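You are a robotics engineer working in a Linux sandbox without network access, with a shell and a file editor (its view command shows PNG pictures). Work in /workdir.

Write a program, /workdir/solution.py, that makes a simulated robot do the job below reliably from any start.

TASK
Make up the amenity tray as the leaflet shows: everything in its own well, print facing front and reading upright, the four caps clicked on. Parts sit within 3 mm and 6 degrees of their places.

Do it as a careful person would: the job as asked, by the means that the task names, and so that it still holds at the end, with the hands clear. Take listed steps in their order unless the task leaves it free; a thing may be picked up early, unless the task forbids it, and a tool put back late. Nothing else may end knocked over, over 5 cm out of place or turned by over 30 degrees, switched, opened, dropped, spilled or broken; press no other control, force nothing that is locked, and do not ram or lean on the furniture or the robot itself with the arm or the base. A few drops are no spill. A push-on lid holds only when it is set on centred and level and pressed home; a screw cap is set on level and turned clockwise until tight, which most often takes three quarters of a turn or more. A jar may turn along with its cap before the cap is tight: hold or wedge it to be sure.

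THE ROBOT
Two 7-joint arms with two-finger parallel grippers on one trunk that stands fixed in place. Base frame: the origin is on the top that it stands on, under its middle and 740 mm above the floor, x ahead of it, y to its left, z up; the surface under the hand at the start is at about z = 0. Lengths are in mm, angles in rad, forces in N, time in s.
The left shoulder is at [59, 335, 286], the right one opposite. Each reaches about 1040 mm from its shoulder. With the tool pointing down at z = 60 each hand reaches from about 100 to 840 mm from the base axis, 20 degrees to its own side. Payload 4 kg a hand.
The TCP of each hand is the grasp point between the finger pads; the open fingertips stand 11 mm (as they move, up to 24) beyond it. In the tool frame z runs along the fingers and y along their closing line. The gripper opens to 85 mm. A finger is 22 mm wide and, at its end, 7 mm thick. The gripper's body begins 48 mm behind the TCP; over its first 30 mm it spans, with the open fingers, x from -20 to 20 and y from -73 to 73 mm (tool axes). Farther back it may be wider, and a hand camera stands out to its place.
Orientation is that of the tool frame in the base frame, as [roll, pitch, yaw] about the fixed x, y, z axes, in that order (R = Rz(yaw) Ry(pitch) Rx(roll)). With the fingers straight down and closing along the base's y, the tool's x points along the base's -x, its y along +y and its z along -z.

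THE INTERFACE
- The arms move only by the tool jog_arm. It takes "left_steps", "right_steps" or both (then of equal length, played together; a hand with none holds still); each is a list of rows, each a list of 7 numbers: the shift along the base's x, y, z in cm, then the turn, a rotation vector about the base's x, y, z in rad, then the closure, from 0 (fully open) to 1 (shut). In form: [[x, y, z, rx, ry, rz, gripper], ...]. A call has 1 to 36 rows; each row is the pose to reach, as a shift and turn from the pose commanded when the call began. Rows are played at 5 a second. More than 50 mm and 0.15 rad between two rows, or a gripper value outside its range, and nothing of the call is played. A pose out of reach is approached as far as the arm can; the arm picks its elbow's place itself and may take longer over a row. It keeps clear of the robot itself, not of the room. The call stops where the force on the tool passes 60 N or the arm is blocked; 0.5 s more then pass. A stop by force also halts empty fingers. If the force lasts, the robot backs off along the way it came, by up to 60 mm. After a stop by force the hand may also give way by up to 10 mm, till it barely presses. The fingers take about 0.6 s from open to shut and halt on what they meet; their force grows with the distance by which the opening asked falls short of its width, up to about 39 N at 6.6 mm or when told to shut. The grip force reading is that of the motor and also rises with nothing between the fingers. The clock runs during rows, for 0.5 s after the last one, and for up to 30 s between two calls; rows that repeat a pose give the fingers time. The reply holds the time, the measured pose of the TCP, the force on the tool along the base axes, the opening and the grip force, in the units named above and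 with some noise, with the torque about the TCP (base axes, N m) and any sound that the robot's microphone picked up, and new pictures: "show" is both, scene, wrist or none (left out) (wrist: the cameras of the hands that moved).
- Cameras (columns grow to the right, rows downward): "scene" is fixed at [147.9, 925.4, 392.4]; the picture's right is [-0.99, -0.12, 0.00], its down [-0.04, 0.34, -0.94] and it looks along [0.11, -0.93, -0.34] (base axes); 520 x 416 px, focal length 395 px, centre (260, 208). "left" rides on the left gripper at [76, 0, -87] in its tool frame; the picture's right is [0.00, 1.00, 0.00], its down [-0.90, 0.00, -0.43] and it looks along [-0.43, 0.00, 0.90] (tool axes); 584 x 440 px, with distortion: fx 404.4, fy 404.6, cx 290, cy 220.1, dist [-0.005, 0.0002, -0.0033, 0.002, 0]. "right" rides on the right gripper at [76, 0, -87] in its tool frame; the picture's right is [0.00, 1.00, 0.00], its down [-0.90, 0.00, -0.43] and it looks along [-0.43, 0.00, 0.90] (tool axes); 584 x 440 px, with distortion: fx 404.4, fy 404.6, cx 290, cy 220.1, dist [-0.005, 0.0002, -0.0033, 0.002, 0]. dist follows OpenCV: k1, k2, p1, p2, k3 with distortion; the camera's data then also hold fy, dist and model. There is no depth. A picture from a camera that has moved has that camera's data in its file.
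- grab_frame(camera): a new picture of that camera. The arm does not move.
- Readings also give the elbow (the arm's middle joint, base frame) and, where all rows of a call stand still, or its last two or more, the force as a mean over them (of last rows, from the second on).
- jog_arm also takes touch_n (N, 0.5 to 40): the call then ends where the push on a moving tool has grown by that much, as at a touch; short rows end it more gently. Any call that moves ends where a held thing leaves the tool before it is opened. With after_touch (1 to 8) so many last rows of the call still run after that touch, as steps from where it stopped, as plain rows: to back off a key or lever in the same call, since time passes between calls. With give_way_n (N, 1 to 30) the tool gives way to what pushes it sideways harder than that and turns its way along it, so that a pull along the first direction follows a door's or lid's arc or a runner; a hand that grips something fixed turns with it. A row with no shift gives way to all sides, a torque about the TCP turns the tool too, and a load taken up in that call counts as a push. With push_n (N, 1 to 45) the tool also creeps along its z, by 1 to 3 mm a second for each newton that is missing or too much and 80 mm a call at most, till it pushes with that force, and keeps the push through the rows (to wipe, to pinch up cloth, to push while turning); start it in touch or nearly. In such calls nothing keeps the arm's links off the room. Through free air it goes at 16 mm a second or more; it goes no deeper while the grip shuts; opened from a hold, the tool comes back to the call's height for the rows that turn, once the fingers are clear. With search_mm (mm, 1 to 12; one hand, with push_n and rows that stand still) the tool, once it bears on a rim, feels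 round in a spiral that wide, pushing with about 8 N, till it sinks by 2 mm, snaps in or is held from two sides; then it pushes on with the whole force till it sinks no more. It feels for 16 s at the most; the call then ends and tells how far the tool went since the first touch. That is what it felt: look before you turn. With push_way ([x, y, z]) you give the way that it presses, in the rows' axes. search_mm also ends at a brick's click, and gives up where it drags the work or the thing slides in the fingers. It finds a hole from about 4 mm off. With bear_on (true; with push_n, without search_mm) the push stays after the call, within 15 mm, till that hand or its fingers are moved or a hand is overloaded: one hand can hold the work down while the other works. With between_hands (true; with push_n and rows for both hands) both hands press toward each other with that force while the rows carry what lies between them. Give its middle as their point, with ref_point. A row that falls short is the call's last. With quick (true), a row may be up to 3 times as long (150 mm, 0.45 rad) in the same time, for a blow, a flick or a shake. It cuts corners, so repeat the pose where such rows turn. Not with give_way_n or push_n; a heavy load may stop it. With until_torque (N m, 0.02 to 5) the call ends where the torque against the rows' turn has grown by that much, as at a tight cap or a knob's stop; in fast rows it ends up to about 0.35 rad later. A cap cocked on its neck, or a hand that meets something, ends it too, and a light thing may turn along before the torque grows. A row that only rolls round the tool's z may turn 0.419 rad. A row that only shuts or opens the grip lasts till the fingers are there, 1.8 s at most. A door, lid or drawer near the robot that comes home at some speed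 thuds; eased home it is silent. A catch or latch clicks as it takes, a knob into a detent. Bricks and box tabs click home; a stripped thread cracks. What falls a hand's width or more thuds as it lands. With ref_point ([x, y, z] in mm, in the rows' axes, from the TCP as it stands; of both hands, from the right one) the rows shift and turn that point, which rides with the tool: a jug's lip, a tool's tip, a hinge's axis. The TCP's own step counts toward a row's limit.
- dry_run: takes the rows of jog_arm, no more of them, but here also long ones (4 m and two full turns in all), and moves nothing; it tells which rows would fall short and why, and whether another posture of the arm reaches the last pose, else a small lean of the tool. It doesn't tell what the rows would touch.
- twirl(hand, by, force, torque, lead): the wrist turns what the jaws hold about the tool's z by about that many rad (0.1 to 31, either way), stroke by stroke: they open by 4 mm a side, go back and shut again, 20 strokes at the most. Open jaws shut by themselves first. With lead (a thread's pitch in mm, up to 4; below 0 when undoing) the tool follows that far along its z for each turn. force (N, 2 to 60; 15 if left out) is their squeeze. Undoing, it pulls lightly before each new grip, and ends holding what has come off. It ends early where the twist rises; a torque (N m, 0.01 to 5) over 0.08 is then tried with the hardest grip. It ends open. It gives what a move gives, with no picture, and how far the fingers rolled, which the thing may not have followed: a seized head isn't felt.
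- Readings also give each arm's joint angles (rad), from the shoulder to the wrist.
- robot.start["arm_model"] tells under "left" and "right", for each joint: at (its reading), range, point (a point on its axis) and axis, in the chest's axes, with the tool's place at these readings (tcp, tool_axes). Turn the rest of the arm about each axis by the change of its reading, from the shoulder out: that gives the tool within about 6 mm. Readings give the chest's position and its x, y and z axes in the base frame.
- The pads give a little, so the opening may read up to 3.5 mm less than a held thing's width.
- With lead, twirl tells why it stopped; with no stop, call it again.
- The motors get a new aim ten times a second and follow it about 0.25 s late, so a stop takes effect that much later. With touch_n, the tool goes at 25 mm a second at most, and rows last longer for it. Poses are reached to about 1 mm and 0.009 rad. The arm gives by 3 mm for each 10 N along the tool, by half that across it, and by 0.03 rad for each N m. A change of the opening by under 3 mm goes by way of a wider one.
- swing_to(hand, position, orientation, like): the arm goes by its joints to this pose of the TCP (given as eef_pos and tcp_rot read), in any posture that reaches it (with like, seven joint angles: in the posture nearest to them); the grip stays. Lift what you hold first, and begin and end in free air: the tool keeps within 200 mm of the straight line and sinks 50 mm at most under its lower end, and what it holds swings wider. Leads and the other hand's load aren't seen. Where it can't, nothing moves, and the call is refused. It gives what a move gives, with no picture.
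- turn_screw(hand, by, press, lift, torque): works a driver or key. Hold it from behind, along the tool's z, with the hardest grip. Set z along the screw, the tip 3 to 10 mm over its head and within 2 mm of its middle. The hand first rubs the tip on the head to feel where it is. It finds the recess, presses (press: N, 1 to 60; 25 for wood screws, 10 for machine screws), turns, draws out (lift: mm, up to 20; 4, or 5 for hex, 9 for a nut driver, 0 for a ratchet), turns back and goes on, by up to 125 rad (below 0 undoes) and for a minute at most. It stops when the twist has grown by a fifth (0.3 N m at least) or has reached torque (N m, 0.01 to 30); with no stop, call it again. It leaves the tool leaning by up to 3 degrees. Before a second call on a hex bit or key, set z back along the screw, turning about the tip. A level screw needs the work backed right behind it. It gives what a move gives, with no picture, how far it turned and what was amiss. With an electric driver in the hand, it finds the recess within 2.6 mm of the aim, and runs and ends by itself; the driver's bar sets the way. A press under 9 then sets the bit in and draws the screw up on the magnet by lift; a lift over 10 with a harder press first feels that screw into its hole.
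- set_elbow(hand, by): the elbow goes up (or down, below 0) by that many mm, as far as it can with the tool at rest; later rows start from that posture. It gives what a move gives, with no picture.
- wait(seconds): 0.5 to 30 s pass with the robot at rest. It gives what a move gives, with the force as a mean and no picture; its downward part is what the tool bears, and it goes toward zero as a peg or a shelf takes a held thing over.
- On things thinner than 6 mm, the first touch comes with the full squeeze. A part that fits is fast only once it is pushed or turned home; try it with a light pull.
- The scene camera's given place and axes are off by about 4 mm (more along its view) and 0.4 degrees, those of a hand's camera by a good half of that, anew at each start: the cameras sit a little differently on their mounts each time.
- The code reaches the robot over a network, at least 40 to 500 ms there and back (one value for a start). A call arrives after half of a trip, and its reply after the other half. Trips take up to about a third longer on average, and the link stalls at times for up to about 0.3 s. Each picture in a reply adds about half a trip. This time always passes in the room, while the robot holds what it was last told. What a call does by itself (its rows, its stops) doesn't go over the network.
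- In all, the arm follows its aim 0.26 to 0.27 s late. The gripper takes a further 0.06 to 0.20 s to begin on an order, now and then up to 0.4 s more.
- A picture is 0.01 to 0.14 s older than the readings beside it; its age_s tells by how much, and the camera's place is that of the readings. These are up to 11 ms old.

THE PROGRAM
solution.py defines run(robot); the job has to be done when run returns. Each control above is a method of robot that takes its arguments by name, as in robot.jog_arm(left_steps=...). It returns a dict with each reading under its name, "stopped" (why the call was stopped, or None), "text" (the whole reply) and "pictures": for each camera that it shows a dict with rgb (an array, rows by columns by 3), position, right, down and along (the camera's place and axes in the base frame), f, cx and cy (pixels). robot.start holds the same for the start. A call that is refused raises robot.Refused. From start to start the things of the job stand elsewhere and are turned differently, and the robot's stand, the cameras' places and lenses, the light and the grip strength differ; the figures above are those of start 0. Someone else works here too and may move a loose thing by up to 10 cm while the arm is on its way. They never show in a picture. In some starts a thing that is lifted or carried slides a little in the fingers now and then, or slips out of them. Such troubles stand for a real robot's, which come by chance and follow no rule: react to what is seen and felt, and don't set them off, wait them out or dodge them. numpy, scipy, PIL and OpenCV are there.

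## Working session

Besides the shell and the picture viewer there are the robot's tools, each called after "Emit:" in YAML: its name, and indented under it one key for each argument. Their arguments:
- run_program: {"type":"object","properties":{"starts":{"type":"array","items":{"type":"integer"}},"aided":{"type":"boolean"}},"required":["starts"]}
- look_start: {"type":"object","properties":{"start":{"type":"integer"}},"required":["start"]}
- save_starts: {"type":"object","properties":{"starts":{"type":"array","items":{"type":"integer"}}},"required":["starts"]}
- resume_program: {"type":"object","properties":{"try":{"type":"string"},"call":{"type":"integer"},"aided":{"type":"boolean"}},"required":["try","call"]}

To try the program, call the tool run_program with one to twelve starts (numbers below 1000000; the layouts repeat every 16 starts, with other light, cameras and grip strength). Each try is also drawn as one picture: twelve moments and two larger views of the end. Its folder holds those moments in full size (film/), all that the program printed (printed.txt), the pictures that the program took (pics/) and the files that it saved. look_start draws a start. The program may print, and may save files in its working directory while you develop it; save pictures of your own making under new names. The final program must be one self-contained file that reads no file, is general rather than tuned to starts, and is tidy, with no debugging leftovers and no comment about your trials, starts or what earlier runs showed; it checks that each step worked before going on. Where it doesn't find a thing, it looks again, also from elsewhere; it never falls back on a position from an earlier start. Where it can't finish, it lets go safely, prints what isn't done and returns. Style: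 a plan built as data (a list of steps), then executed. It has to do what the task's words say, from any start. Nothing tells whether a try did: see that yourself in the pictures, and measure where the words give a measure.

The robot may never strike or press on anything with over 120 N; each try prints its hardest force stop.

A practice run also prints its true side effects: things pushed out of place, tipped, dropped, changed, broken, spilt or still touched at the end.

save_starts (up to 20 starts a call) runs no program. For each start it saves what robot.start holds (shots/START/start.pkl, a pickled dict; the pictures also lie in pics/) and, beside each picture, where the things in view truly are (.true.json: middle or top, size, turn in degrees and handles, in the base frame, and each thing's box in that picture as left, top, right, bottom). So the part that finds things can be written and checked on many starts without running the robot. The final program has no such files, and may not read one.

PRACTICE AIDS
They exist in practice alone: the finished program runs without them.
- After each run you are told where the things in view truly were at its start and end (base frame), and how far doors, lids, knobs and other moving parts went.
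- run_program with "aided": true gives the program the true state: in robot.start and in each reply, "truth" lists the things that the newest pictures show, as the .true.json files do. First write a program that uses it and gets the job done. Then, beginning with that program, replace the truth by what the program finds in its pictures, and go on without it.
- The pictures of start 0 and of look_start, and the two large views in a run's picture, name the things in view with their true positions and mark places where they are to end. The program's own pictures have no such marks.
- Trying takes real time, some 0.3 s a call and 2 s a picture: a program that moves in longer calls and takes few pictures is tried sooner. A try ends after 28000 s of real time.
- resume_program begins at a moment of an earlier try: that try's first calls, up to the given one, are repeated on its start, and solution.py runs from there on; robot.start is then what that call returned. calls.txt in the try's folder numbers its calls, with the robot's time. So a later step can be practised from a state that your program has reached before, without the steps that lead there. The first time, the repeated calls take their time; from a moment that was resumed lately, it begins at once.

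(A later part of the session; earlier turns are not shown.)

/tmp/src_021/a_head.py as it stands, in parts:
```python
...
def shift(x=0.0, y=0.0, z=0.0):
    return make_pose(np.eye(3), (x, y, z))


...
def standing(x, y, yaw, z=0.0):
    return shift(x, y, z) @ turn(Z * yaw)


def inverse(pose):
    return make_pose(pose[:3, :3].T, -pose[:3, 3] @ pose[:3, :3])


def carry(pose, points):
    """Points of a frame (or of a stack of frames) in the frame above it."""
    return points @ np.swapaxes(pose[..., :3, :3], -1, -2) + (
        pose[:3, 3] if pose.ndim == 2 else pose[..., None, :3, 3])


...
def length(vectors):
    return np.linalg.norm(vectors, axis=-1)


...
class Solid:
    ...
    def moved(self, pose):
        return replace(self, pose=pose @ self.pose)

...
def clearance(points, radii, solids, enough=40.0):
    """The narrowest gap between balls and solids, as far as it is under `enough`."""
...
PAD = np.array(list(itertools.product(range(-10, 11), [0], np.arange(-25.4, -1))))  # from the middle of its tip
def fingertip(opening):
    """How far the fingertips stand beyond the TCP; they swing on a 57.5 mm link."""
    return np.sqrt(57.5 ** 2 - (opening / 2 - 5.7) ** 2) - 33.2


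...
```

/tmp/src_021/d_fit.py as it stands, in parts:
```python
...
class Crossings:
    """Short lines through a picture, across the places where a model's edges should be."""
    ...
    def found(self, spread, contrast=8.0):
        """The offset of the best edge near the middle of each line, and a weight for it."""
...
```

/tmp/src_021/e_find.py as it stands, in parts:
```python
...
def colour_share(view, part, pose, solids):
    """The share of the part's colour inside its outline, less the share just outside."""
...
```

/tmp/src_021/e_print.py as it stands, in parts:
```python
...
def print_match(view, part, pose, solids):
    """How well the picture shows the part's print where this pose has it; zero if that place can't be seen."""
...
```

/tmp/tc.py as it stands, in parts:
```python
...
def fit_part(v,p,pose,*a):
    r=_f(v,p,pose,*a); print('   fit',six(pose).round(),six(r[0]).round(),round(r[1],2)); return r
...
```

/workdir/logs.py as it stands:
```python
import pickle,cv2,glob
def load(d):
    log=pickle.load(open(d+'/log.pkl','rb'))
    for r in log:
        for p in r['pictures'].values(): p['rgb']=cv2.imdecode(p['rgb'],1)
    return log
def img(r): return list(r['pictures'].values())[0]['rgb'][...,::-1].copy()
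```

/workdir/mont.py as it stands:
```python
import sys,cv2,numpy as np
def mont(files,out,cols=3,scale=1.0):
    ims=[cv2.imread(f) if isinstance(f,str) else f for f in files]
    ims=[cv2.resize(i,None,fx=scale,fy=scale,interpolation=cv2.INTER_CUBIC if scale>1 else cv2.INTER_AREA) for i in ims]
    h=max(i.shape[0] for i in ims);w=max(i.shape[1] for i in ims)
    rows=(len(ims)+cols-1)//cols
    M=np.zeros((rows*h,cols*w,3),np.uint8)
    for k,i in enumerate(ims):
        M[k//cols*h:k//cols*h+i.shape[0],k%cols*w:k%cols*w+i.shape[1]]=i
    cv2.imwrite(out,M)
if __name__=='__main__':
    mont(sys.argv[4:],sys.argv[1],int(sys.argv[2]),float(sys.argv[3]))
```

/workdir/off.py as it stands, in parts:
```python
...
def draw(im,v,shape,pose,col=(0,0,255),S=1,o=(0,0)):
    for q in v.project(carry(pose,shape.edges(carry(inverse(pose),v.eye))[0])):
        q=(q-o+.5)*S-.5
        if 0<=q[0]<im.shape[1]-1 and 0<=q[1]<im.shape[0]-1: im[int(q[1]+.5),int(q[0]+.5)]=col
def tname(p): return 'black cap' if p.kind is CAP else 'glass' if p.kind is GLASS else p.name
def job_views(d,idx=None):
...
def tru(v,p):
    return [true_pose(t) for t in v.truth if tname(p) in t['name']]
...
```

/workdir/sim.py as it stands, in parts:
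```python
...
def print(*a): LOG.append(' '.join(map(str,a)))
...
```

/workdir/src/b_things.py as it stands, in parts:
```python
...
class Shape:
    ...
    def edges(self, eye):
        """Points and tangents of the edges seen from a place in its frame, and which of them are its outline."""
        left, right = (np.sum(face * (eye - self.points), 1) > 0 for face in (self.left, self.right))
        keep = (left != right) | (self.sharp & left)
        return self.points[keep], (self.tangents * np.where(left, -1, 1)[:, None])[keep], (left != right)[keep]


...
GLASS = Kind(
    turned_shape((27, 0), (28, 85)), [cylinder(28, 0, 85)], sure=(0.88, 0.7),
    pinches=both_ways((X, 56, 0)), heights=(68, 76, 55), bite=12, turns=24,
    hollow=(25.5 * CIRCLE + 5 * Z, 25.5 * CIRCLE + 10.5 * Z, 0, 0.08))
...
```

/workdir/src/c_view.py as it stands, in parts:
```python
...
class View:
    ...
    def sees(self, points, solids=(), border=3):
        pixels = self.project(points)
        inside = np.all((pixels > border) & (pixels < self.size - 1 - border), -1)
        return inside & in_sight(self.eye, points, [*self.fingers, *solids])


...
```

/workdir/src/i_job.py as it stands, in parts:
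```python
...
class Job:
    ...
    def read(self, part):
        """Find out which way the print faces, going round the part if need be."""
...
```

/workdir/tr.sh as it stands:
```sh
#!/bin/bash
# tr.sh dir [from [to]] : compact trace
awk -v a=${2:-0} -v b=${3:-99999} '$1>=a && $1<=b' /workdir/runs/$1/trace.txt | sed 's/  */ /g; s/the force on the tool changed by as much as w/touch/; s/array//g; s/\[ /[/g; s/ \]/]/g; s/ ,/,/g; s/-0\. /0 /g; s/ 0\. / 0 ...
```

View /workdir/v/a.png

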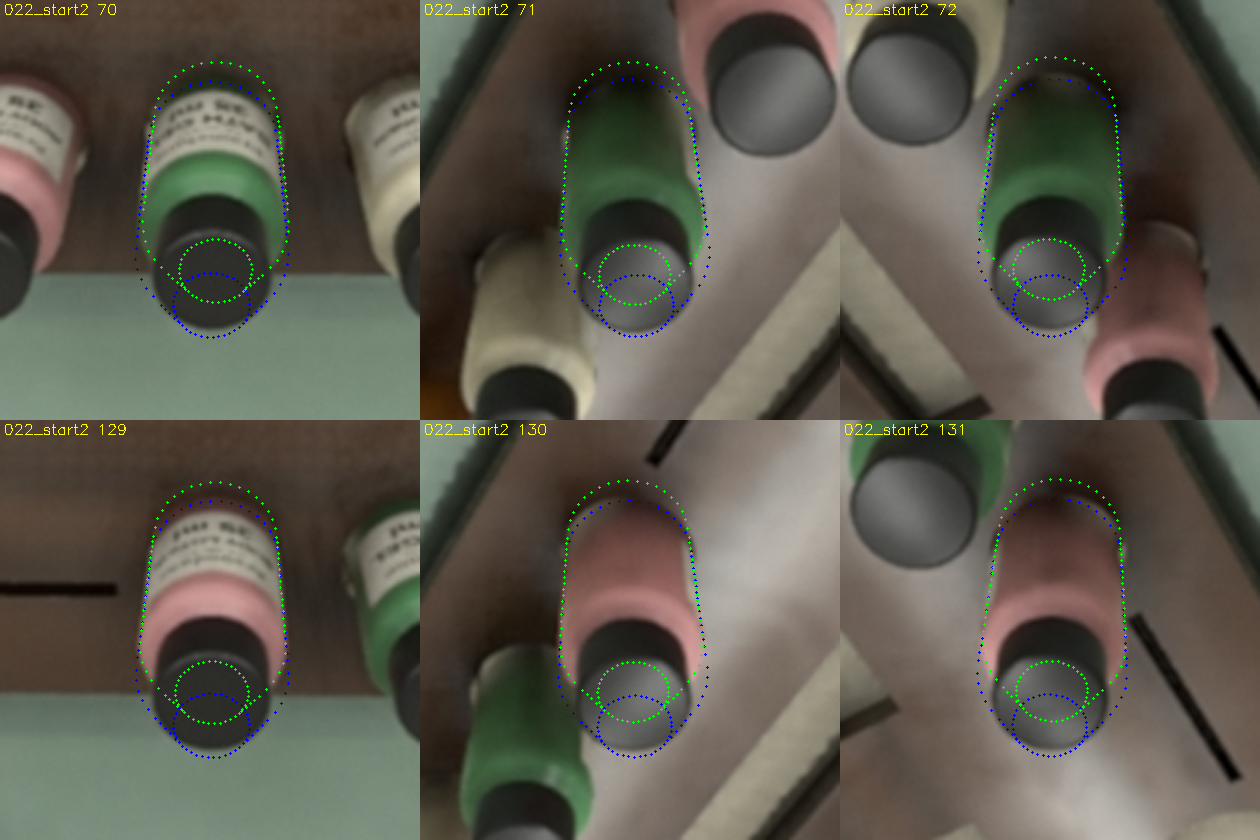

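```bash
cd /workdir && cat > /tmp/ld.py <<'E'
import sys,re,glob,numpy as np,collections
S=collections.defaultdict(list)
for d in sorted(sum([glob.glob('/workdir/runs/%s_*'%a) for a in sys.argv[1:]],[])):
    for l in open(d+'/trace.txt'):
        if '=====' in l: n=l.split('===== ')[1].split(' t=')[0]
        if ' load ' in l and 'TRUE' in l:
            a,b=[np.array(x.split(),float) for x in re.findall(r'\[([^\]]*)\]',l)]; sup=float(l.split('sup')[1].split()[0])
            k='cap' if n.startswith('cap') else 'bottle' if n in('shampoo','conditioner','bath gel','body lotion') else n.split()[-1]
            S[k].append(sup)
            if np.abs(b).max()>2.8 or np.abs(a[:3]).max()>5: print(d[14:],l.split()[1],n,a.round(1),b,sup,l.split(' w ')[1].split()[0],l.split('tilt')[1].strip())
for k,v in S.items(): print(k,len(v),np.percentile(v,[0,2,10,50]).round(2))
E
python /tmp/ld.py 019 020 021 | sed 's/  */ /g'
```

```text
019_start40 391 shower cap box [-0.3 -0.6 -3.2 -0.8 0. -0. ] [ 0.5 -0.3 3.4] 0.68 51.30 1
019_start42 127 white dental kit [-3.2 -0. -0.5 -0. -0. -0.6] [ 5.2 4.1 -2.1] 0.6 23.70 88
019_start46 34 cap of the body lotion [ 0. 0.2 0.5 0. -1. -0. ] [-127.4 243.2 -95.2] 0.9 22.70 0
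020_start48 50 cap of the shampoo [-0.1 -0. 0.1 -0.2 -0.2 -0. ] [ 56.2 90.9 -92.7] 0.68 22.00 0
020_start49 36 bath gel [-0.1 0.3 -5.8 0.4 0.5 -0. ] [-0.1 -0.4 -1. ] 0.52 29.80 1
020_start49 57 cap of the bath gel [-0.1 0.1 0.7 0.1 0.1 -0. ] [ 2.3 46.9 -25.3] 0.52 22.50 0
020_start50 64 cap of the shampoo [-0.1 -0.1 0.5 0.2 -0.6 0. ] [-135.4 90.3 -94. ] 1.0 22.90 0
020_start50 104 cap of the bath gel [-0.2 -0.1 0.4 0.5 0.8 0. ] [ 1.8 46.2 -26. ] 0.84 22.80 0
020_start50 148 shower cap box [ 0.4 0.5 -6.1 0.3 -0. -0. ] [0.3 0. 2.6] 0.99 51.30 0
020_start51 59 cap of the bath gel [ 0.2 -0.2 0. -0.3 0.6 -0. ] [ 10.5 -46. -23.1] 1.0 22.60 0
020_start51 63 cap of the body lotion [-0. -0.1 0.4 -0.6 1. -0. ] [ 18.4 -90.3 -27.1] 1.0 22.50 0
020_start51 124 body lotion [ 0.7 0.2 2.5 0.2 -0.7 0. ] [ 0.1 -0.6 -2.9] 0.54 29.60 0
020_start52 24 shampoo [-0.3 -1. 3. -1.4 0. -0. ] [ 1.4 0.5 -22. ] 0.51 29.70 1
020_start52 71 cap of the conditioner [-0.2 -0.1 -0.2 -0.3 -0.6 0. ] [ 2.1 46.2 -24.6] 1.0 23.00 0
020_start53 30 conditioner [-0.8 0.1 1.6 0.1 1.1 -0. ] [ 0.2 -0.2 -12.5] 0.54 29.20 1
020_start53 31 conditioner [-0.5 0. -0.1 0. 0.7 -0. ] [ -0. -0.1 -12.8] 0.38 29.20 1
020_start53 32 conditioner [ 0.4 0.4 -0.9 0. -0.5 0. ] [ 0. -0.7 -11.8] 0.4 29.20 1
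020_start53 33 conditioner [ 0.8 -0.2 1. -0. -1. -0. ] [ -0.5 0.4 -12.5] 0.56 29.20 1
020_start53 34 conditioner [-1.9 -0.9 -8. -0.1 2.2 0. ] [-1.1 0.5 -4.6] 0.41 29.20 0
020_start53 70 cap of the conditioner [-0. 0.2 2.4 -0.2 -0.2 -0. ] [ -0.8 47.4 -29. ] 0.47 21.90 0
020_start54 63 cap of the body lotion [ 0.2 0.2 0.8 0.2 0.5 -0. ] [ 0.9 46.1 -27.3] 0.73 23.10 0
020_start56 52 cap of the shampoo [ 0.1 0.3 -1.1 -0.1 -0.1 -0. ] [-202.8 116.3 -92.4] 0.95 22.80 0
020_start56 60 cap of the bath gel [-0. -0.2 -0.7 0.1 0.4 -0. ] [ 3. 47. -26.8] 0.95 22.40 0
020_start57 49 cap of the shampoo [-0.1 0. -0.2 0.2 0.2 0. ] [-85.3 226.4 -92.8] 0.86 23.10 0
020_start57 53 cap of the conditioner [-0.2 -0.2 -0.2 -0.3 -0.5 -0. ] [-77.2 271.8 -95.9] 0.57 22.30 0
020_start58 29 conditioner [-0. -0.4 -5.7 0.1 0.3 0. ] [ 0.1 -0.5 1.4] 0.82 29.30 0
020_start58 54 cap of the conditioner [ 0. 0.1 0.8 0. 0.5 -0. ] [ 13.1 47.3 -26.5] 0.6 22.90 0
020_start58 98 white dental kit [ 0.6 0. 4.4 -0. -0.6 -0. ] [-0.4 -0.7 -4.6] 0.69 23.40 1
020_start59 58 cap of the conditioner [-0.1 0.2 0.9 0.8 -1.3 0. ] [ -1.7 44.9 -28.2] 0.66 23.00 0
020_start59 110 cotton pads box [-0. -1.3 -3.8 -0.6 -0. 0.1] [0.1 0.3 4.1] 0.78 51.30 0
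021_start60 55 cap of the conditioner [-0.1 -0.1 0.1 -0.6 -0.9 0. ] [ 0.4 46.6 -23.7] 1.0 22.70 0
021_start60 59 cap of the bath gel [-0.1 -0.2 -0.5 -0. -0.1 0. ] [ 0.6 90.5 -26.2] 1.0 22.60 0
021_start61 60 cap of the bath gel [-0.1 -0.1 -0.3 -0.4 -0.7 0. ] [ -0.8 43.2 -26.5] 0.96 22.80 0
021_start62 73 cap of the bath gel [ 0.2 -0.1 0.7 0. -1.2 -0. ] [ -4.9 44.8 -26.4] 0.89 22.50 0
021_start62 109 yellow soap [ 0.7 0.4 -5.2 0.4 -0. -0. ] [0. 0.7 0.2] 1.0 41.90 1
021_start63 56 cap of the conditioner [ 0.1 -0.1 0.2 -0.5 -0.9 -0. ] [ 0.5 46.8 -26.1] 0.97 22.20 0
021_start64 51 cap of the shampoo [-0. 0.3 1. -0.3 -0.6 0. ] [ 56.1 90. -94.8] 0.65 21.90 0
021_start64 59 cap of the bath gel [-0.1 -0.1 0.8 -0.5 -0.8 0. ] [ -6.4 44.9 -27.7] 0.9 22.80 0
021_start65 28 conditioner [ 1.2 0. 0.8 -0.4 -1.5 -0. ] [ -0.3 0.9 -11. ] 0.47 29.00 1
021_start65 29 conditioner [-0.1 0.1 -1.7 0.1 0.2 0. ] [ 0.3 2.5 -8.4] 0.44 29.00 11
021_start65 30 conditioner [-0.4 -0. -1.3 0.1 0.4 0. ] [-2.3 0.9 -7. ] 0.27 29.00 11
021_start65 64 cap of the bath gel [ 0.1 0. 0.7 -0.6 -1. 0. ] [ 6.6 47.3 -28.2] 0.7 22.40 0
021_start66 50 cap of the shampoo [-0.2 0. 1.1 -0.9 -0.9 0. ] [-133.5 90.7 -95.1] 0.74 22.40 0
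021_start66 58 cap of the bath gel [ 0.1 -0.1 0.8 -0.6 -1.1 0. ] [ -0.7 45.8 -26.8] 0.95 22.90 0
021_start67 54 body lotion [ 1.6 -0.6 -2.5 -1. -1.7 0. ] [ -1.1 -1.8 -15.1] 0.21 29.30 1
021_start67 55 body lotion [ 0.9 0. -5.6 -0.4 -0.7 0. ] [ 0.2 -1.4 -9.6] 0.31 29.30 2
021_start67 56 body lotion [-0.6 0.6 -4.8 0.5 0.8 0. ] [ 0.1 -1.6 -4.6] 0.55 29.30 1
021_start67 84 cap of the body lotion [ 0.1 0.2 -1.2 -0. -0. -0. ] [ 8. -47.8 -26.6] 0.67 22.70 0
021_start67 122 shower cap box [ 0.3 -0.5 -5.2 -0.6 -0. -0. ] [ 1.8 0.1 -1.6] 0.3 51.10 0
021_start68 55 cap of the conditioner [-0.3 -0.4 -1. -0.2 -0.4 0. ] [ 1.9 45.1 -25.2] 0.78 23.00 0
021_start68 115 cotton pads box [-0.2 0.4 -5.1 0. 0.4 0.1] [-1. 0.5 0.6] 0.81 19.60 0
021_start69 54 cap of the conditioner [-0. 0.2 0.5 -0.1 -0.2 -0. ] [ -0.7 45.5 -25.5] 0.62 22.00 0
021_start70 55 cap of the conditioner [ 0.1 0. -4.5 -0.2 0.6 0. ] [ 1.4 46.3 -22.2] 0.92 22.30 0
021_start70 63 cap of the body lotion [ 0.1 0.1 0.3 0.1 0.5 -0. ] [ -2.9 44.9 -27. ] 0.51 22.70 0
bottle 136 [0.21 0.3 0.51 0.79]
cap 109 [0.43 0.45 0.54 0.86]
kit 61 [0.58 0.62 0.76 0.95]
box 67 [0.3 0.55 0.67 0.79]
card 29 [0.58 0.66 0.78 0.96]
glass 50 [0.54 0.57 0.75 0.86]
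dish 24 [0.47 0.5 0.57 0.79]
soap 25 [0.57 0.59 0.77 0.96]
```

```bash
cd /workdir && cat > /tmp/ld2.py <<'E'
import sys; sys.path.insert(0,'/workdir')
from off import *
ims=[]
for d,i in [('020_start52',24),('020_start53',30),('021_start65',28),('021_start67',54),('020_start49',36),('023_start3',74)]:
    v=job_views('runs/'+d,[i])[i]; p=v.room.in_hand; im=img(v.r).copy()
    draw(im,v,p.kind.shape,v.tool@v.held,(0,0,255)); draw(im,v,p.kind.shape,tru(v,p)[0],(0,255,0)); ims.append(im)
cv2.imwrite('v/a.png',np.vstack([np.hstack(ims[:3]),np.hstack(ims[3:])]))
E
python /tmp/ld2.py
```

```text
(no output)
```

View /workdir/v/a.png

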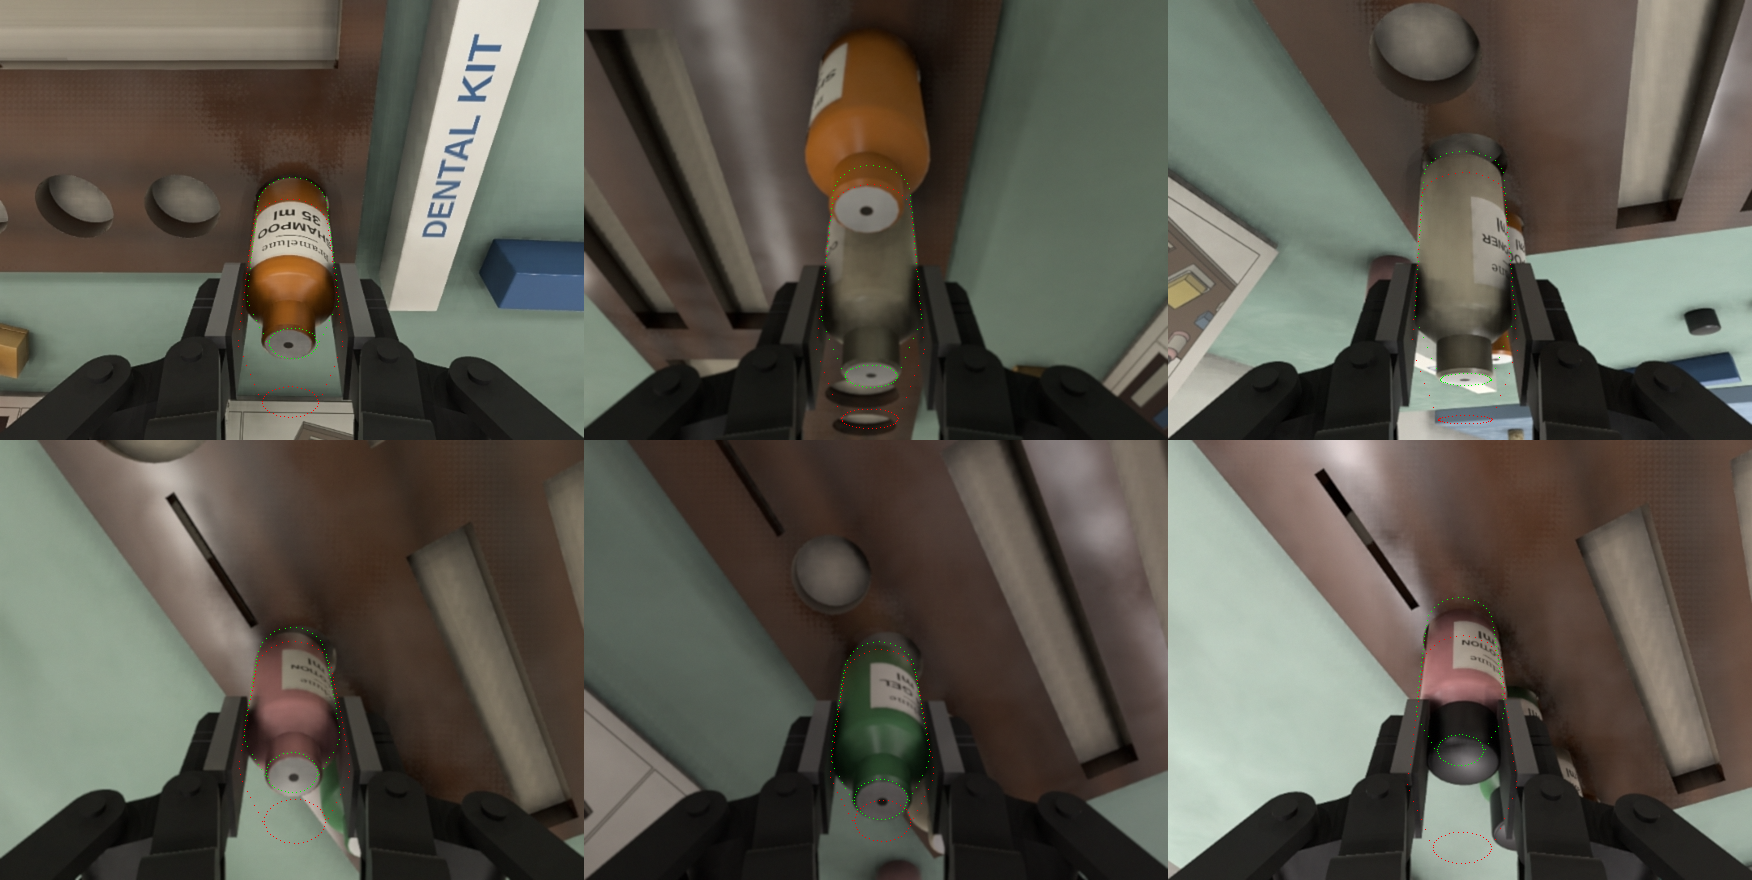

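```bash
cd /workdir && cat > /tmp/ld3.py <<'E'
import sys,re; sys.path.insert(0,'/workdir')
from off import *
out=[]
for d in sorted(sum([glob.glob('runs/%s_*'%a) for a in ('019','020','021')],[]))[int(sys.argv[1])::2]:
    idx=[int(l.split()[1]) for l in open(d+'/trace.txt') if ' load ' in l]
    for i,v in job_views(d,idx).items():
        p=v.room.in_hand; sh=p.kind.shape
        m=carry(v.tool@v.held,sh.middle); ts=[t for t in v.truth if tname(p) in t['name'] and length((m-t['centre'])[:2])<20]
        c=np.array(ts[0]['centre']) if ts else m
        across=v.tool[:3,1]; pinch=standing(0,0,np.arctan2(-across[0],across[1])); pinch[:3,3]=carry(v.tool,Z*(fingertip(v.opening)-p.kind.bite))
        R=[]
        for dz in (0,-5,-10,-15,-20,-25):
            P,s=fit_part([v],p,shift(z=dz)@v.tool@v.held,pinch,(0.6,0.4,3,0.003,0.03,0.004),[])
            pts,tg,outer=sh.edges(carry(inverse(P),v.eye)); seen=v.sees(carry(P,pts),[])
            cr=Crossings(v,P,pts[seen],tg[seen],2); off,w=cr.found(1.2,2.5 if p.kind is GLASS else 5); say=np.abs(cr.moved(shift(z=.1)@P))
            ez=np.sum(say*w*(np.abs(off)<1.2))/say.sum()
            pm=print_match(v,p,P,[]) if p.kind.lettering else 0
            R.append((*(c-carry(P,sh.middle)),s,ez,colour_share(v,p,P,[]),pm,(carry(P,sh.middle)-m)[2]))
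        out.append((d[5:],i,p.name,bool(ts),np.array(R)))
pickle.dump(out,open('/tmp/ld%s.pkl'%sys.argv[1],'wb'))
E
export OMP_NUM_THREADS=1; time (python /tmp/ld3.py 0 & python /tmp/ld3.py 1; wait)
cat > /tmp/ld4.py <<'E'
import pickle,numpy as np,collections
np.set_printoptions(suppress=True,precision=2,linewidth=200)
D=pickle.load(open('/tmp/ld0.pkl','rb'))+pickle.load(open('/tmp/ld1.pkl','rb'))
K=lambda n:'cap' if n.startswith('cap') else 'bottle' if n in('shampoo','conditioner','bath gel','body lotion') else n.split()[-1]
for d,i,n,t,R in D:
    if abs(R[0,2])>6: print(d,i,n,'\n',R[:,2:6].T)
for name,f in dict(first=lambda R:0*R[:,3],sup=lambda R:R[:,3],ez=lambda R:R[:,4],both=lambda R:(R[:,3]+R[:,4])/2,col=lambda R:(R[:,3]+R[:,4]+R[:,5])/2,supcol=lambda R:R[:,3]+R[:,5]).items():
  for b in (.05,.12):
    E=collections.defaultdict(list)
    for d,i,n,t,R in D: E[K(n)].append(abs(R[np.argmax(f(R)+b*(np.arange(6)==0)),2]))
    print(name,b,{k:(int((np.array(v)>3).sum()),int((np.array(v)>6).sum())) for k,v in E.items()})
E
python /tmp/ld4.py | sed 's/  */ /g'
```

```text
Traceback (most recent call last):
  File "/tmp/ld3.py", line 6, in <module>
    for i,v in job_views(d,idx).items():
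               ~~~~~~~~~^^^^^^^
  File "/workdir/off.py", line 23, in job_views
    log=pickle.load(open(d+'/log.pkl','rb')); R.start=log[0]; vs={}
                    ~~~~^^^^^^^^^^^^^^^^^^^
FileNotFoundError: [Errno 2] No such file or directory: 'runs/019_start42/log.pkl'

real	0m28.493s
user	0m28.748s
sys	0m0.919s
Traceback (most recent call last):
  File "/tmp/ld4.py", line 3, in <module>
    D=pickle.load(open('/tmp/ld0.pkl','rb'))+pickle.load(open('/tmp/ld1.pkl','rb'))
                  ~~~~^^^^^^^^^^^^^^^^^^^^^
FileNotFoundError: [Errno 2] No such file or directory: '/tmp/ld0.pkl'
```

```bash
cd /workdir && sed -i "s/^    idx=\[int/    if not glob.glob(d+'\/log.pkl'): continue\n    idx=[int/" /tmp/ld3.py; export OMP_NUM_THREADS=1; python /tmp/ld3.py 0; python /tmp/ld4.py | sed 's/  */ /g'
```

```text
020_start52 24 shampoo 
 [[-21.95 -12.93 -1.79 -1.59 -1.15 -0.93]
 [ 0.51 0.46 0.68 0.68 0.78 0.79]
 [ 0.34 0.35 0.48 0.54 0.67 0.65]
 [ 0.27 0.44 0.51 0.51 0.51 0.51]]
020_start53 30 conditioner 
 [[-12.54 -1.86 0.36 6.93 7.01 7.11]
 [ 0.54 0.42 0.51 0.45 0.43 0.42]
 [ 0.46 0.44 0.75 0.28 0.24 0.23]
 [ 0.72 0.62 0.78 0.49 0.51 0.54]]
020_start53 31 conditioner 
 [[-12.78 -2.38 -2.31 -0.08 6.33 6.51]
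 [ 0.38 0.56 0.57 0.68 0.3 0.32]
 [ 0.32 0.4 0.44 0.87 0.2 0.24]
 [ 0.64 0.52 0.52 0.64 0.38 0.38]]
020_start53 32 conditioner 
 [[-11.79 -11.7 -0.06 0.05 6.09 6.49]
 [ 0.4 0.38 0.53 0.53 0.35 0.34]
 [ 0.41 0.38 0.81 0.81 0.22 0.2 ]
 [ 0.66 0.66 0.6 0.6 0.6 0.59]]
020_start53 33 conditioner 
 [[-12.45 0.22 0.32 0.4 6.37 6.68]
 [ 0.56 0.54 0.54 0.54 0.31 0.36]
 [ 0.5 0.74 0.74 0.72 0.22 0.26]
 [ 0.66 0.61 0.61 0.62 0.53 0.51]]
021_start65 28 conditioner 
 [[-11.04 -2.18 -0.24 -0.18 10.15 10.25]
 [ 0.47 0.68 0.59 0.62 0.41 0.42]
 [ 0.54 0.59 0.81 0.81 0.42 0.46]
 [ 0.59 0.89 0.94 0.93 0.75 0.75]]
021_start65 29 conditioner 
 [[-8.38 -8.33 2.71 2.74 4.01 20.33]
 [ 0.44 0.5 0.63 0.63 0.45 0.43]
 [ 0.66 0.6 0.64 0.67 0.64 0.41]
 [ 0.57 0.57 0.92 0.93 0.95 0.55]]
021_start65 30 conditioner 
 [[-7.05 2.3 2.38 2.47 5.99 13.02]
 [ 0.27 0.33 0.34 0.34 0.28 0.17]
 [ 0.13 0.6 0.6 0.59 0.31 0.38]
 [ 0.84 0.89 0.89 0.89 0.91 0.63]]
021_start67 54 body lotion 
 [[-15.12 -11.39 -2.79 -2.37 -2.2 13.35]
 [ 0.21 0.35 0.58 0.57 0.59 0.37]
 [ 0.14 0.24 0.79 0.8 0.81 0.26]
 [ 0.64 0.65 0.66 0.66 0.66 0.51]]
021_start67 55 body lotion 
 [[-9.56 -3.86 -3.5 -3.26 1.52 11.39]
 [ 0.31 0.49 0.5 0.53 0.52 0.42]
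 [ 0.17 0.56 0.61 0.63 0.19 0.26]
 [ 0.64 0.69 0.69 0.69 0.71 0.68]]
first 0.05 {'bottle': (12, 10), 'cap': (1, 0), 'kit': (1, 0), 'box': (2, 0), 'card': (0, 0), 'glass': (0, 0), 'dish': (0, 0), 'soap': (0, 0)}
first 0.12 {'bottle': (12, 10), 'cap': (1, 0), 'kit': (1, 0), 'box': (2, 0), 'card': (0, 0), 'glass': (0, 0), 'dish': (0, 0), 'soap': (0, 0)}
sup 0.05 {'bottle': (7, 6), 'cap': (3, 0), 'kit': (12, 2), 'box': (8, 5), 'card': (1, 0), 'glass': (0, 0), 'dish': (0, 0), 'soap': (1, 1)}
sup 0.12 {'bottle': (8, 6), 'cap': (2, 0), 'kit': (4, 0), 'box': (6, 3), 'card': (0, 0), 'glass': (0, 0), 'dish': (0, 0), 'soap': (0, 0)}
ez 0.05 {'bottle': (8, 6), 'cap': (8, 5), 'kit': (10, 0), 'box': (2, 1), 'card': (1, 0), 'glass': (0, 0), 'dish': (1, 1), 'soap': (0, 0)}
ez 0.12 {'bottle': (3, 1), 'cap': (5, 4), 'kit': (2, 0), 'box': (2, 0), 'card': (0, 0), 'glass': (0, 0), 'dish': (0, 0), 'soap': (0, 0)}
both 0.05 {'bottle': (4, 2), 'cap': (3, 0), 'kit': (8, 0), 'box': (3, 1), 'card': (1, 0), 'glass': (0, 0), 'dish': (0, 0), 'soap': (1, 0)}
both 0.12 {'bottle': (5, 3), 'cap': (2, 0), 'kit': (2, 0), 'box': (2, 0), 'card': (0, 0), 'glass': (0, 0), 'dish': (0, 0), 'soap': (0, 0)}
col 0.05 {'bottle': (5, 3), 'cap': (3, 0), 'kit': (10, 0), 'box': (3, 1), 'card': (2, 1), 'glass': (0, 0), 'dish': (0, 0), 'soap': (1, 0)}
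col 0.12 {'bottle': (5, 3), 'cap': (2, 0), 'kit': (2, 0), 'box': (2, 0), 'card': (1, 1), 'glass': (0, 0), 'dish': (0, 0), 'soap': (0, 0)}
supcol 0.05 {'bottle': (8, 8), 'cap': (3, 0), 'kit': (14, 1), 'box': (4, 2), 'card': (2, 2), 'glass': (0, 0), 'dish': (0, 0), 'soap': (1, 1)}
supcol 0.12 {'bottle': (7, 6), 'cap': (2, 0), 'kit': (7, 0), 'box': (3, 0), 'card': (2, 2), 'glass': (0, 0), 'dish': (0, 0), 'soap': (0, 0)}
```

```bash
cd /workdir && python - <<'E'
s=open('/tmp/ld3.py').read()
s=s.replace("pm=print_match(v,p,P,[]) if p.kind.lettering else 0","s2=say*(np.abs(tg[seen]@P[2,:3])<.3); pm=np.sum(s2*w*(np.abs(off)<1.2))/(s2.sum()+1e-9)\n            pad=clearance(carry(inverse(P)@v.tool,PAD+(0,v.opening/2-1,fingertip(v.opening))),0,p.kind.solids)")
s=s.replace("(carry(P,sh.middle)-m)[2]))","(carry(P,sh.middle)-m)[2],pad))")
open('/tmp/ld3.py','w').write(s)
s=open('/tmp/ld4.py').read()
s=s.replace("R[:,2:6].T","R[:,[2,6,8]].T").replace("sup=lambda R:R[:,3],","lev=lambda R:R[:,6],levsup=lambda R:R[:,6]*.7+R[:,3]*.3,").replace(",col=lambda R:(R[:,3]+R[:,4]+R[:,5])/2,supcol=lambda R:R[:,3]+R[:,5]","").replace("(.05,.12)","(.1,.15,.2,.3)").replace("+b*(np.arange(6)==0)","+b*(np.arange(6)==0)-(R[:,8]>0)*(np.arange(6)>0)")
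open('/tmp/ld4.py','w').write(s)
E
export OMP_NUM_THREADS=1; (python /tmp/ld3.py 0 & python /tmp/ld3.py 1; wait); python /tmp/ld4.py | sed 's/  */ /g'
```

```text
020_start52 24 shampoo 
 [[-21.95 -12.93 -1.79 -1.59 -1.15 -0.93]
 [ 0.37 0.38 0.5 0.57 0.71 0.69]
 [ -1.04 -0.99 -1. -0.76 -0.95 -0.97]]
020_start53 30 conditioner 
 [[-12.54 -1.86 0.36 6.93 7.01 7.11]
 [ 0.48 0.48 0.81 0.29 0.25 0.24]
 [ -1.49 -1.55 -1.64 -1.52 -1.52 -1.53]]
020_start53 31 conditioner 
 [[-12.78 -2.38 -2.31 -0.08 6.33 6.51]
 [ 0.33 0.43 0.47 0.94 0.22 0.24]
 [ -1.5 -1.56 -1.56 -1.61 -1.56 -1.54]]
020_start53 32 conditioner 
 [[-11.79 -11.7 -0.06 0.05 6.09 6.49]
 [ 0.44 0.4 0.87 0.87 0.22 0.19]
 [ -1.93 -1.94 -2.04 -2.04 -1.82 -1.79]]
020_start53 33 conditioner 
 [[-12.45 0.22 0.32 0.4 6.37 6.68]
 [ 0.53 0.79 0.79 0.78 0.22 0.26]
 [ -1.76 -1.74 -1.73 -1.73 -2. -2.03]]
021_start65 28 conditioner 
 [[-11.04 -2.18 -0.24 -0.18 10.15 10.25]
 [ 0.57 0.61 0.85 0.85 0.43 0.46]
 [ -1.21 -1.01 -1.33 -1.33 -1.07 -1.05]]
021_start65 29 conditioner 
 [[-8.38 -8.33 2.71 2.74 4.01 20.33]
 [ 0.7 0.63 0.64 0.67 0.66 0.43]
 [-1.17 -1.16 -1.31 -1.29 -1.31 0.6 ]]
021_start65 30 conditioner 
 [[-7.05 2.3 2.38 2.47 5.99 13.02]
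 [ 0.14 0.61 0.63 0.62 0.3 0.39]
 [-1.26 -1.32 -1.31 -1.3 -1.07 -1.24]]
021_start67 54 body lotion 
 [[-15.12 -11.39 -2.79 -2.37 -2.2 13.35]
 [ 0.17 0.27 0.82 0.87 0.87 0.28]
 [ -1.07 -0.94 -1. -1.05 -0.99 4.63]]
021_start67 55 body lotion 
 [[-9.56 -3.86 -3.5 -3.26 1.52 11.39]
 [ 0.18 0.61 0.66 0.69 0.16 0.27]
 [-0.61 -0.66 -0.68 -0.67 -0.61 2.48]]
first 0.1 {'bottle': (12, 10), 'cap': (1, 0), 'kit': (1, 0), 'box': (2, 0), 'card': (0, 0), 'glass': (0, 0), 'dish': (0, 0), 'soap': (0, 0)}
first 0.15 {'bottle': (12, 10), 'cap': (1, 0), 'kit': (1, 0), 'box': (2, 0), 'card': (0, 0), 'glass': (0, 0), 'dish': (0, 0), 'soap': (0, 0)}
first 0.2 {'bottle': (12, 10), 'cap': (1, 0), 'kit': (1, 0), 'box': (2, 0), 'card': (0, 0), 'glass': (0, 0), 'dish': (0, 0), 'soap': (0, 0)}
first 0.3 {'bottle': (12, 10), 'cap': (1, 0), 'kit': (1, 0), 'box': (2, 0), 'card': (0, 0), 'glass': (0, 0), 'dish': (0, 0), 'soap': (0, 0)}
lev 0.1 {'bottle': (5, 3), 'cap': (3, 0), 'kit': (5, 0), 'box': (2, 0), 'card': (0, 0), 'glass': (0, 0), 'dish': (0, 0), 'soap': (0, 0)}
lev 0.15 {'bottle': (3, 1), 'cap': (1, 0), 'kit': (2, 0), 'box': (2, 0), 'card': (0, 0), 'glass': (0, 0), 'dish': (0, 0), 'soap': (0, 0)}
lev 0.2 {'bottle': (3, 1), 'cap': (1, 0), 'kit': (1, 0), 'box': (2, 0), 'card': (0, 0), 'glass': (0, 0), 'dish': (0, 0), 'soap': (0, 0)}
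lev 0.3 {'bottle': (5, 3), 'cap': (1, 0), 'kit': (1, 0), 'box': (2, 0), 'card': (0, 0), 'glass': (0, 0), 'dish': (0, 0), 'soap': (0, 0)}
levsup 0.1 {'bottle': (5, 3), 'cap': (3, 0), 'kit': (3, 0), 'box': (2, 0), 'card': (0, 0), 'glass': (0, 0), 'dish': (0, 0), 'soap': (0, 0)}
levsup 0.15 {'bottle': (3, 1), 'cap': (1, 0), 'kit': (2, 0), 'box': (2, 0), 'card': (0, 0), 'glass': (0, 0), 'dish': (0, 0), 'soap': (0, 0)}
levsup 0.2 {'bottle': (4, 2), 'cap': (1, 0), 'kit': (1, 0), 'box': (2, 0), 'card': (0, 0), 'glass': (0, 0), 'dish': (0, 0), 'soap': (0, 0)}
levsup 0.3 {'bottle': (6, 4), 'cap': (1, 0), 'kit': (1, 0), 'box': (2, 0), 'card': (0, 0), 'glass': (0, 0), 'dish': (0, 0), 'soap': (0, 0)}
ez 0.1 {'bottle': (3, 1), 'cap': (3, 0), 'kit': (5, 0), 'box': (2, 0), 'card': (0, 0), 'glass': (0, 0), 'dish': (0, 0), 'soap': (0, 0)}
ez 0.15 {'bottle': (3, 1), 'cap': (1, 0), 'kit': (2, 0), 'box': (2, 0), 'card': (0, 0), 'glass': (0, 0), 'dish': (0, 0), 'soap': (0, 0)}
ez 0.2 {'bottle': (3, 1), 'cap': (1, 0), 'kit': (1, 0), 'box': (2, 0), 'card': (0, 0), 'glass': (0, 0), 'dish': (0, 0), 'soap': (0, 0)}
ez 0.3 {'bottle': (6, 4), 'cap': (1, 0), 'kit': (1, 0), 'box': (2, 0), 'card': (0, 0), 'glass': (0, 0), 'dish': (0, 0), 'soap': (0, 0)}
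both 0.1 {'bottle': (4, 2), 'cap': (2, 0), 'kit': (3, 0), 'box': (2, 0), 'card': (0, 0), 'glass': (0, 0), 'dish': (0, 0), 'soap': (0, 0)}
both 0.15 {'bottle': (5, 3), 'cap': (1, 0), 'kit': (2, 0), 'box': (2, 0), 'card': (0, 0), 'glass': (0, 0), 'dish': (0, 0), 'soap': (0, 0)}
both 0.2 {'bottle': (5, 3), 'cap': (1, 0), 'kit': (1, 0), 'box': (2, 0), 'card': (0, 0), 'glass': (0, 0), 'dish': (0, 0), 'soap': (0, 0)}
both 0.3 {'bottle': (8, 6), 'cap': (1, 0), 'kit': (1, 0), 'box': (2, 0), 'card': (0, 0), 'glass': (0, 0), 'dish': (0, 0), 'soap': (0, 0)}
```

```bash
cd /workdir && ./tr.sh 023_start6 293 436 | cut -c1-165 | grep -v " tray " | grep -v sight3
```

```text
 293 69 move {'push_n': 6, 'touch_n': 2.5} [1.12 -1.29 47.99 0.04 0.12 -0.21] w 18.70 DEV DROP row 5 of 12 
 293 69 PRINT body lotion: it has left the fingers
 305 74 tumbled 3 [360. -132. 18.] sup 0.97 (([354., -132., 6., 0., 0., 44.]), np.float64(6.0)) TRUE-EST [-1.4 0.7 -0.] yaw -134.2 tilt 0
 307 75 print [0 0 -58.] 0.02 TRUE-EST [-1.4 0.9 -0.] yaw -76.2 tilt 0
 309 76 print [0. 0 -45.5] 0.06 TRUE-EST [-1.3 1.1 -0.] yaw 151.3 tilt 0
 311 77 print [0 0 -14.] 0.82 TRUE-EST [-1.6 0.8 -0.] yaw -0.2 tilt 0
 311 77 hold ('left', 30, ([355., -132., 60., 0., 0., 75.]), ([354., -132., 60., 0., 0., 73.]))
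 323 79 sight1.5 moved [0.22 -0.2 0.] mark 0.00 sup 0.83 TRUE-EST [0.1 0 -0.] yaw -0.2 tilt 0
 327 80 load [-0.4 -0.29 0.94 0.08 0.43 0.] sup 0.56 w 29.90 TRUE-EST [0 -1. -0.8] yaw 0.2 tilt 0
 330 80 move {'push_n': 6, 'touch_n': 2.5} [0.22 0.36 1.24 -0.06 0 -0.03] w 29.90 touch 
 333 81 check
 335 82 sight1.0 [352.57 -131.86 6. 0 0 -91.05] moved [0.74 0.14 0.] mark 1.40 sup 0.98 TRUE-EST [0.4 -0.1 0.] yaw 0.0 tilt 0
 335 82 print [0. 0 0.] 0.85 TRUE-EST [0.4 -0.1 0.] yaw 0.0 tilt 0
 335 82 ===== cap of the shampoo t=691.2
 335 82 check
 335 82 sight1.0 [353.77 5.65 68. 0 0 -89.55] moved [0.43 -1.11 0.] mark 1.11 sup 1.00 TRUE-EST [2.2 0.4 -0.5] yaw -164.5 tilt 0
 335 82 ===== cap of the conditioner t=691.2
 335 82 check
 335 82 sight1.0 [353.78 -40.21 68. 0 0 -90.55] moved [0.38 -0.23 0.] mark 1.03 sup 0.92 TRUE-EST [2.2 0.2 -0.5] yaw -21.5 tilt 0
 335 82 ===== cap of the bath gel t=691.2
 335 82 check
 335 82 sight1.0 [353.36 -86.41 68. 0 0 -90.55] moved [0.5 0.04 0.] mark 0.00 sup 0.12 TRUE-EST [2.6 46.4 -0.5] yaw -21.5 tilt 0
 337 83 sight1.0 [353.54 -84.67 68. 0 0 -90.66] moved [-0.8 0.25 0.] mark 0.00 sup 0.29 TRUE-EST [2.5 44.7 -0.5] yaw -21.3 tilt 0
 339 84 sight1.0 [353.45 -85.63 68. 0 0 -90.67] moved [-0.2 -0.29 0.] mark 0.00 sup 0.21 TRUE-EST [2.6 45.6 -0.5] yaw -21.3 tilt 0
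 342 85 sight1.0 [353.43 -85.92 68. 0 0 -90.64] moved [-0.21 -0.42 0.] mark 0.00 sup 0.28 TRUE-EST [2.6 45.9 -0.5] yaw -21.4 tilt 0
 342 85 PRINT cap of the bath gel: it does not sit in its place
 350 89 tumbled 3 [377. -62. 18.] sup 0.94 (([350., -69., 69., 3., -26., -166.]), np.float64(65.3)) TRUE-EST [6.6 27. -0.9] yaw 55.4 tilt 0
 350 89 hold ('right', 23, ([349., -67., 97., 1., 2., -77.]), ([356., -93., 96., 13., 17., -75.]))
 359 91 sight1.5 moved [0.15 -0.32 2.29] mark 0.00 sup 0.91 TRUE-EST [4.9 26.6 -0.9] yaw 53.1 tilt 0
 363 92 load [0.13 0.52 0.06 0.03 -0.13 -0.] sup 0.58 w 22.30 TRUE-EST [0.2 45.5 -27.2] yaw -20.9 tilt 0
 366 92 move {'push_n': 6, 'touch_n': 2.5} [-0.11 0.03 -0.36 -0.12 0.12 0.14] w 22.30 touch 
 367 92 move {'push_n': 10} [-0.7 0.19 -0.54 -0.17 0.29 0.2] w 22.30 
 368 92 move {'push_n': 15} [-1.08 0.82 -0.52 -0.08 0.43 0.27] w 22.30 
 369 92 move {'push_n': 22} [-1.87 0.81 -1.5 -0.08 0.61 0.25] w 22.20 
 370 92 move {'push_n': 32} [-1.53 1. -5.89 -0.11 0.72 0.3] w 22.20 
 371 92 move {'push_n': 45} [-1.81 1.03 -7.89 -0.21 0.69 0.34] w 22.20 
 372 92 move {'push_n': 1} [-0.8 0.2 -7.54 -0.17 0.29 0.14] w 22.20 
 373 92 move {} [-0.22 1.45 26.03 -0.11 0.06 0.08] w 22.20 pop
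 375 93 load [0.61 0.45 4.62 0 -0.02 -0.] sup 1.00 w 22.20 TRUE-EST [-1.1 47.5 -30.8] yaw -20.9 tilt 0
 380 93 move {'push_n': 6, 'touch_n': 2.5} [-0.19 0.38 -1.67 0.11 -0.08 0.2] w 22.20 touch 
 381 93 move {'push_n': 10} [-0.74 0.75 -2.06 0.08 0.03 0.26] w 22.20 
 382 93 move {'push_n': 15} [-0.4 0.59 -3.04 0.15 0.17 0.22] w 22.20 snap
 383 93 move {'push_n': 1} [0.43 0.51 -2.67 0.12 -0.13 0.15] w 22.20 pop
 386 94 load [0.1 0.14 -0.4 -0.28 1.01 -0.] sup 1.00 w 22.20 TRUE-EST [0.3 47.1 -26.1] yaw -21.0 tilt 0
 390 94 move {'push_n': 6, 'touch_n': 2.5} [-0.06 0.05 -1.78 0 -0.15 -0.23] w 22.20 touch 
 391 94 move {'push_n': 10} [-0.38 1.12 -3.36 0.17 0.07 -0.19] w 22.20 snap
 392 94 move {'push_n': 1} [-0.19 1.07 -2.88 0.05 -0.14 -0.25] w 22.20 pop
 395 95 load [-0.06 0.25 -0.52 -0.14 0.5 0.] sup 1.00 w 22.20 TRUE-EST [0.4 47.6 -26.] yaw -20.6 tilt 0
 398 95 move {'push_n': 6, 'touch_n': 2.5} [-0.12 0.29 -2.02 0.15 0.13 0.35] w 22.20 touch 
 399 95 move {'push_n': 10} [-0.53 0.83 -3.8 0.26 0.34 0.35] w 22.20 snap
 400 95 move {'push_n': 1} [-0.19 -0.1 -2.53 0.17 0.08 0.24] w 22.20 pop
 403 96 PRINT cap of the bath gel: it has popped off again
 412 100 tumbled 3 [356. -87. 75.] sup 0.99 (([356., -87., 69., 0., 0., 101.]), np.float64(68.8)) TRUE-EST [-0.1 46.8 -1.3] yaw 147.2 tilt 0
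 412 100 hold ('right', 23, ([356., -87., 95., -0., 0., -124.]), ([356., -87., 95., -0., -0., -121.]))
 422 102 sight1.5 moved [0.13 -0.29 0.] mark 0.00 sup 0.95 TRUE-EST [-0.6 46.4 -1.3] yaw 147.2 tilt 0
 426 103 load [0.07 0.16 -0.39 0.27 0.47 0.] sup 0.46 w 22.90 TRUE-EST [-0.8 46.8 -27.1] yaw -20.7 tilt 0
 429 103 move {'push_n': 6, 'touch_n': 2.5} [-0.81 0.29 0.46 0 0.17 -0.09] w 22.90 touch 
 430 103 move {'push_n': 10} [-1.58 0.06 -1.24 -0.05 0.33 -0.09] w 22.90 snap
 431 103 move {'push_n': 1} [-1.21 0.32 -1.04 -0.35 0.37 -0.15] w 22.90 
 434 104 check
 434 104 sight1.0 [356.49 -86.02 68. 0 0 -91.21] moved [-0.72 0.77 0.] mark 1.08 sup 0.97 TRUE-EST [-0.5 46. -0.5] yaw -20.8 tilt 0
 434 104 ===== cap of the body lotion t=884.4
 434 104 check
 434 104 sight1.0 [354.41 -132.15 68. 0 0 -91.71] moved [-0.51 -0.03 0.] mark 1.11 sup 1.00 TRUE-EST [1.6 92.1 -0.5] yaw -20.3 tilt 0
 436 104 PRINT Not done: welcome card, left glass, right glass, blue dental kit, white dental kit, soap dish, yellow soap, shower cap box, cotton pads box.
```

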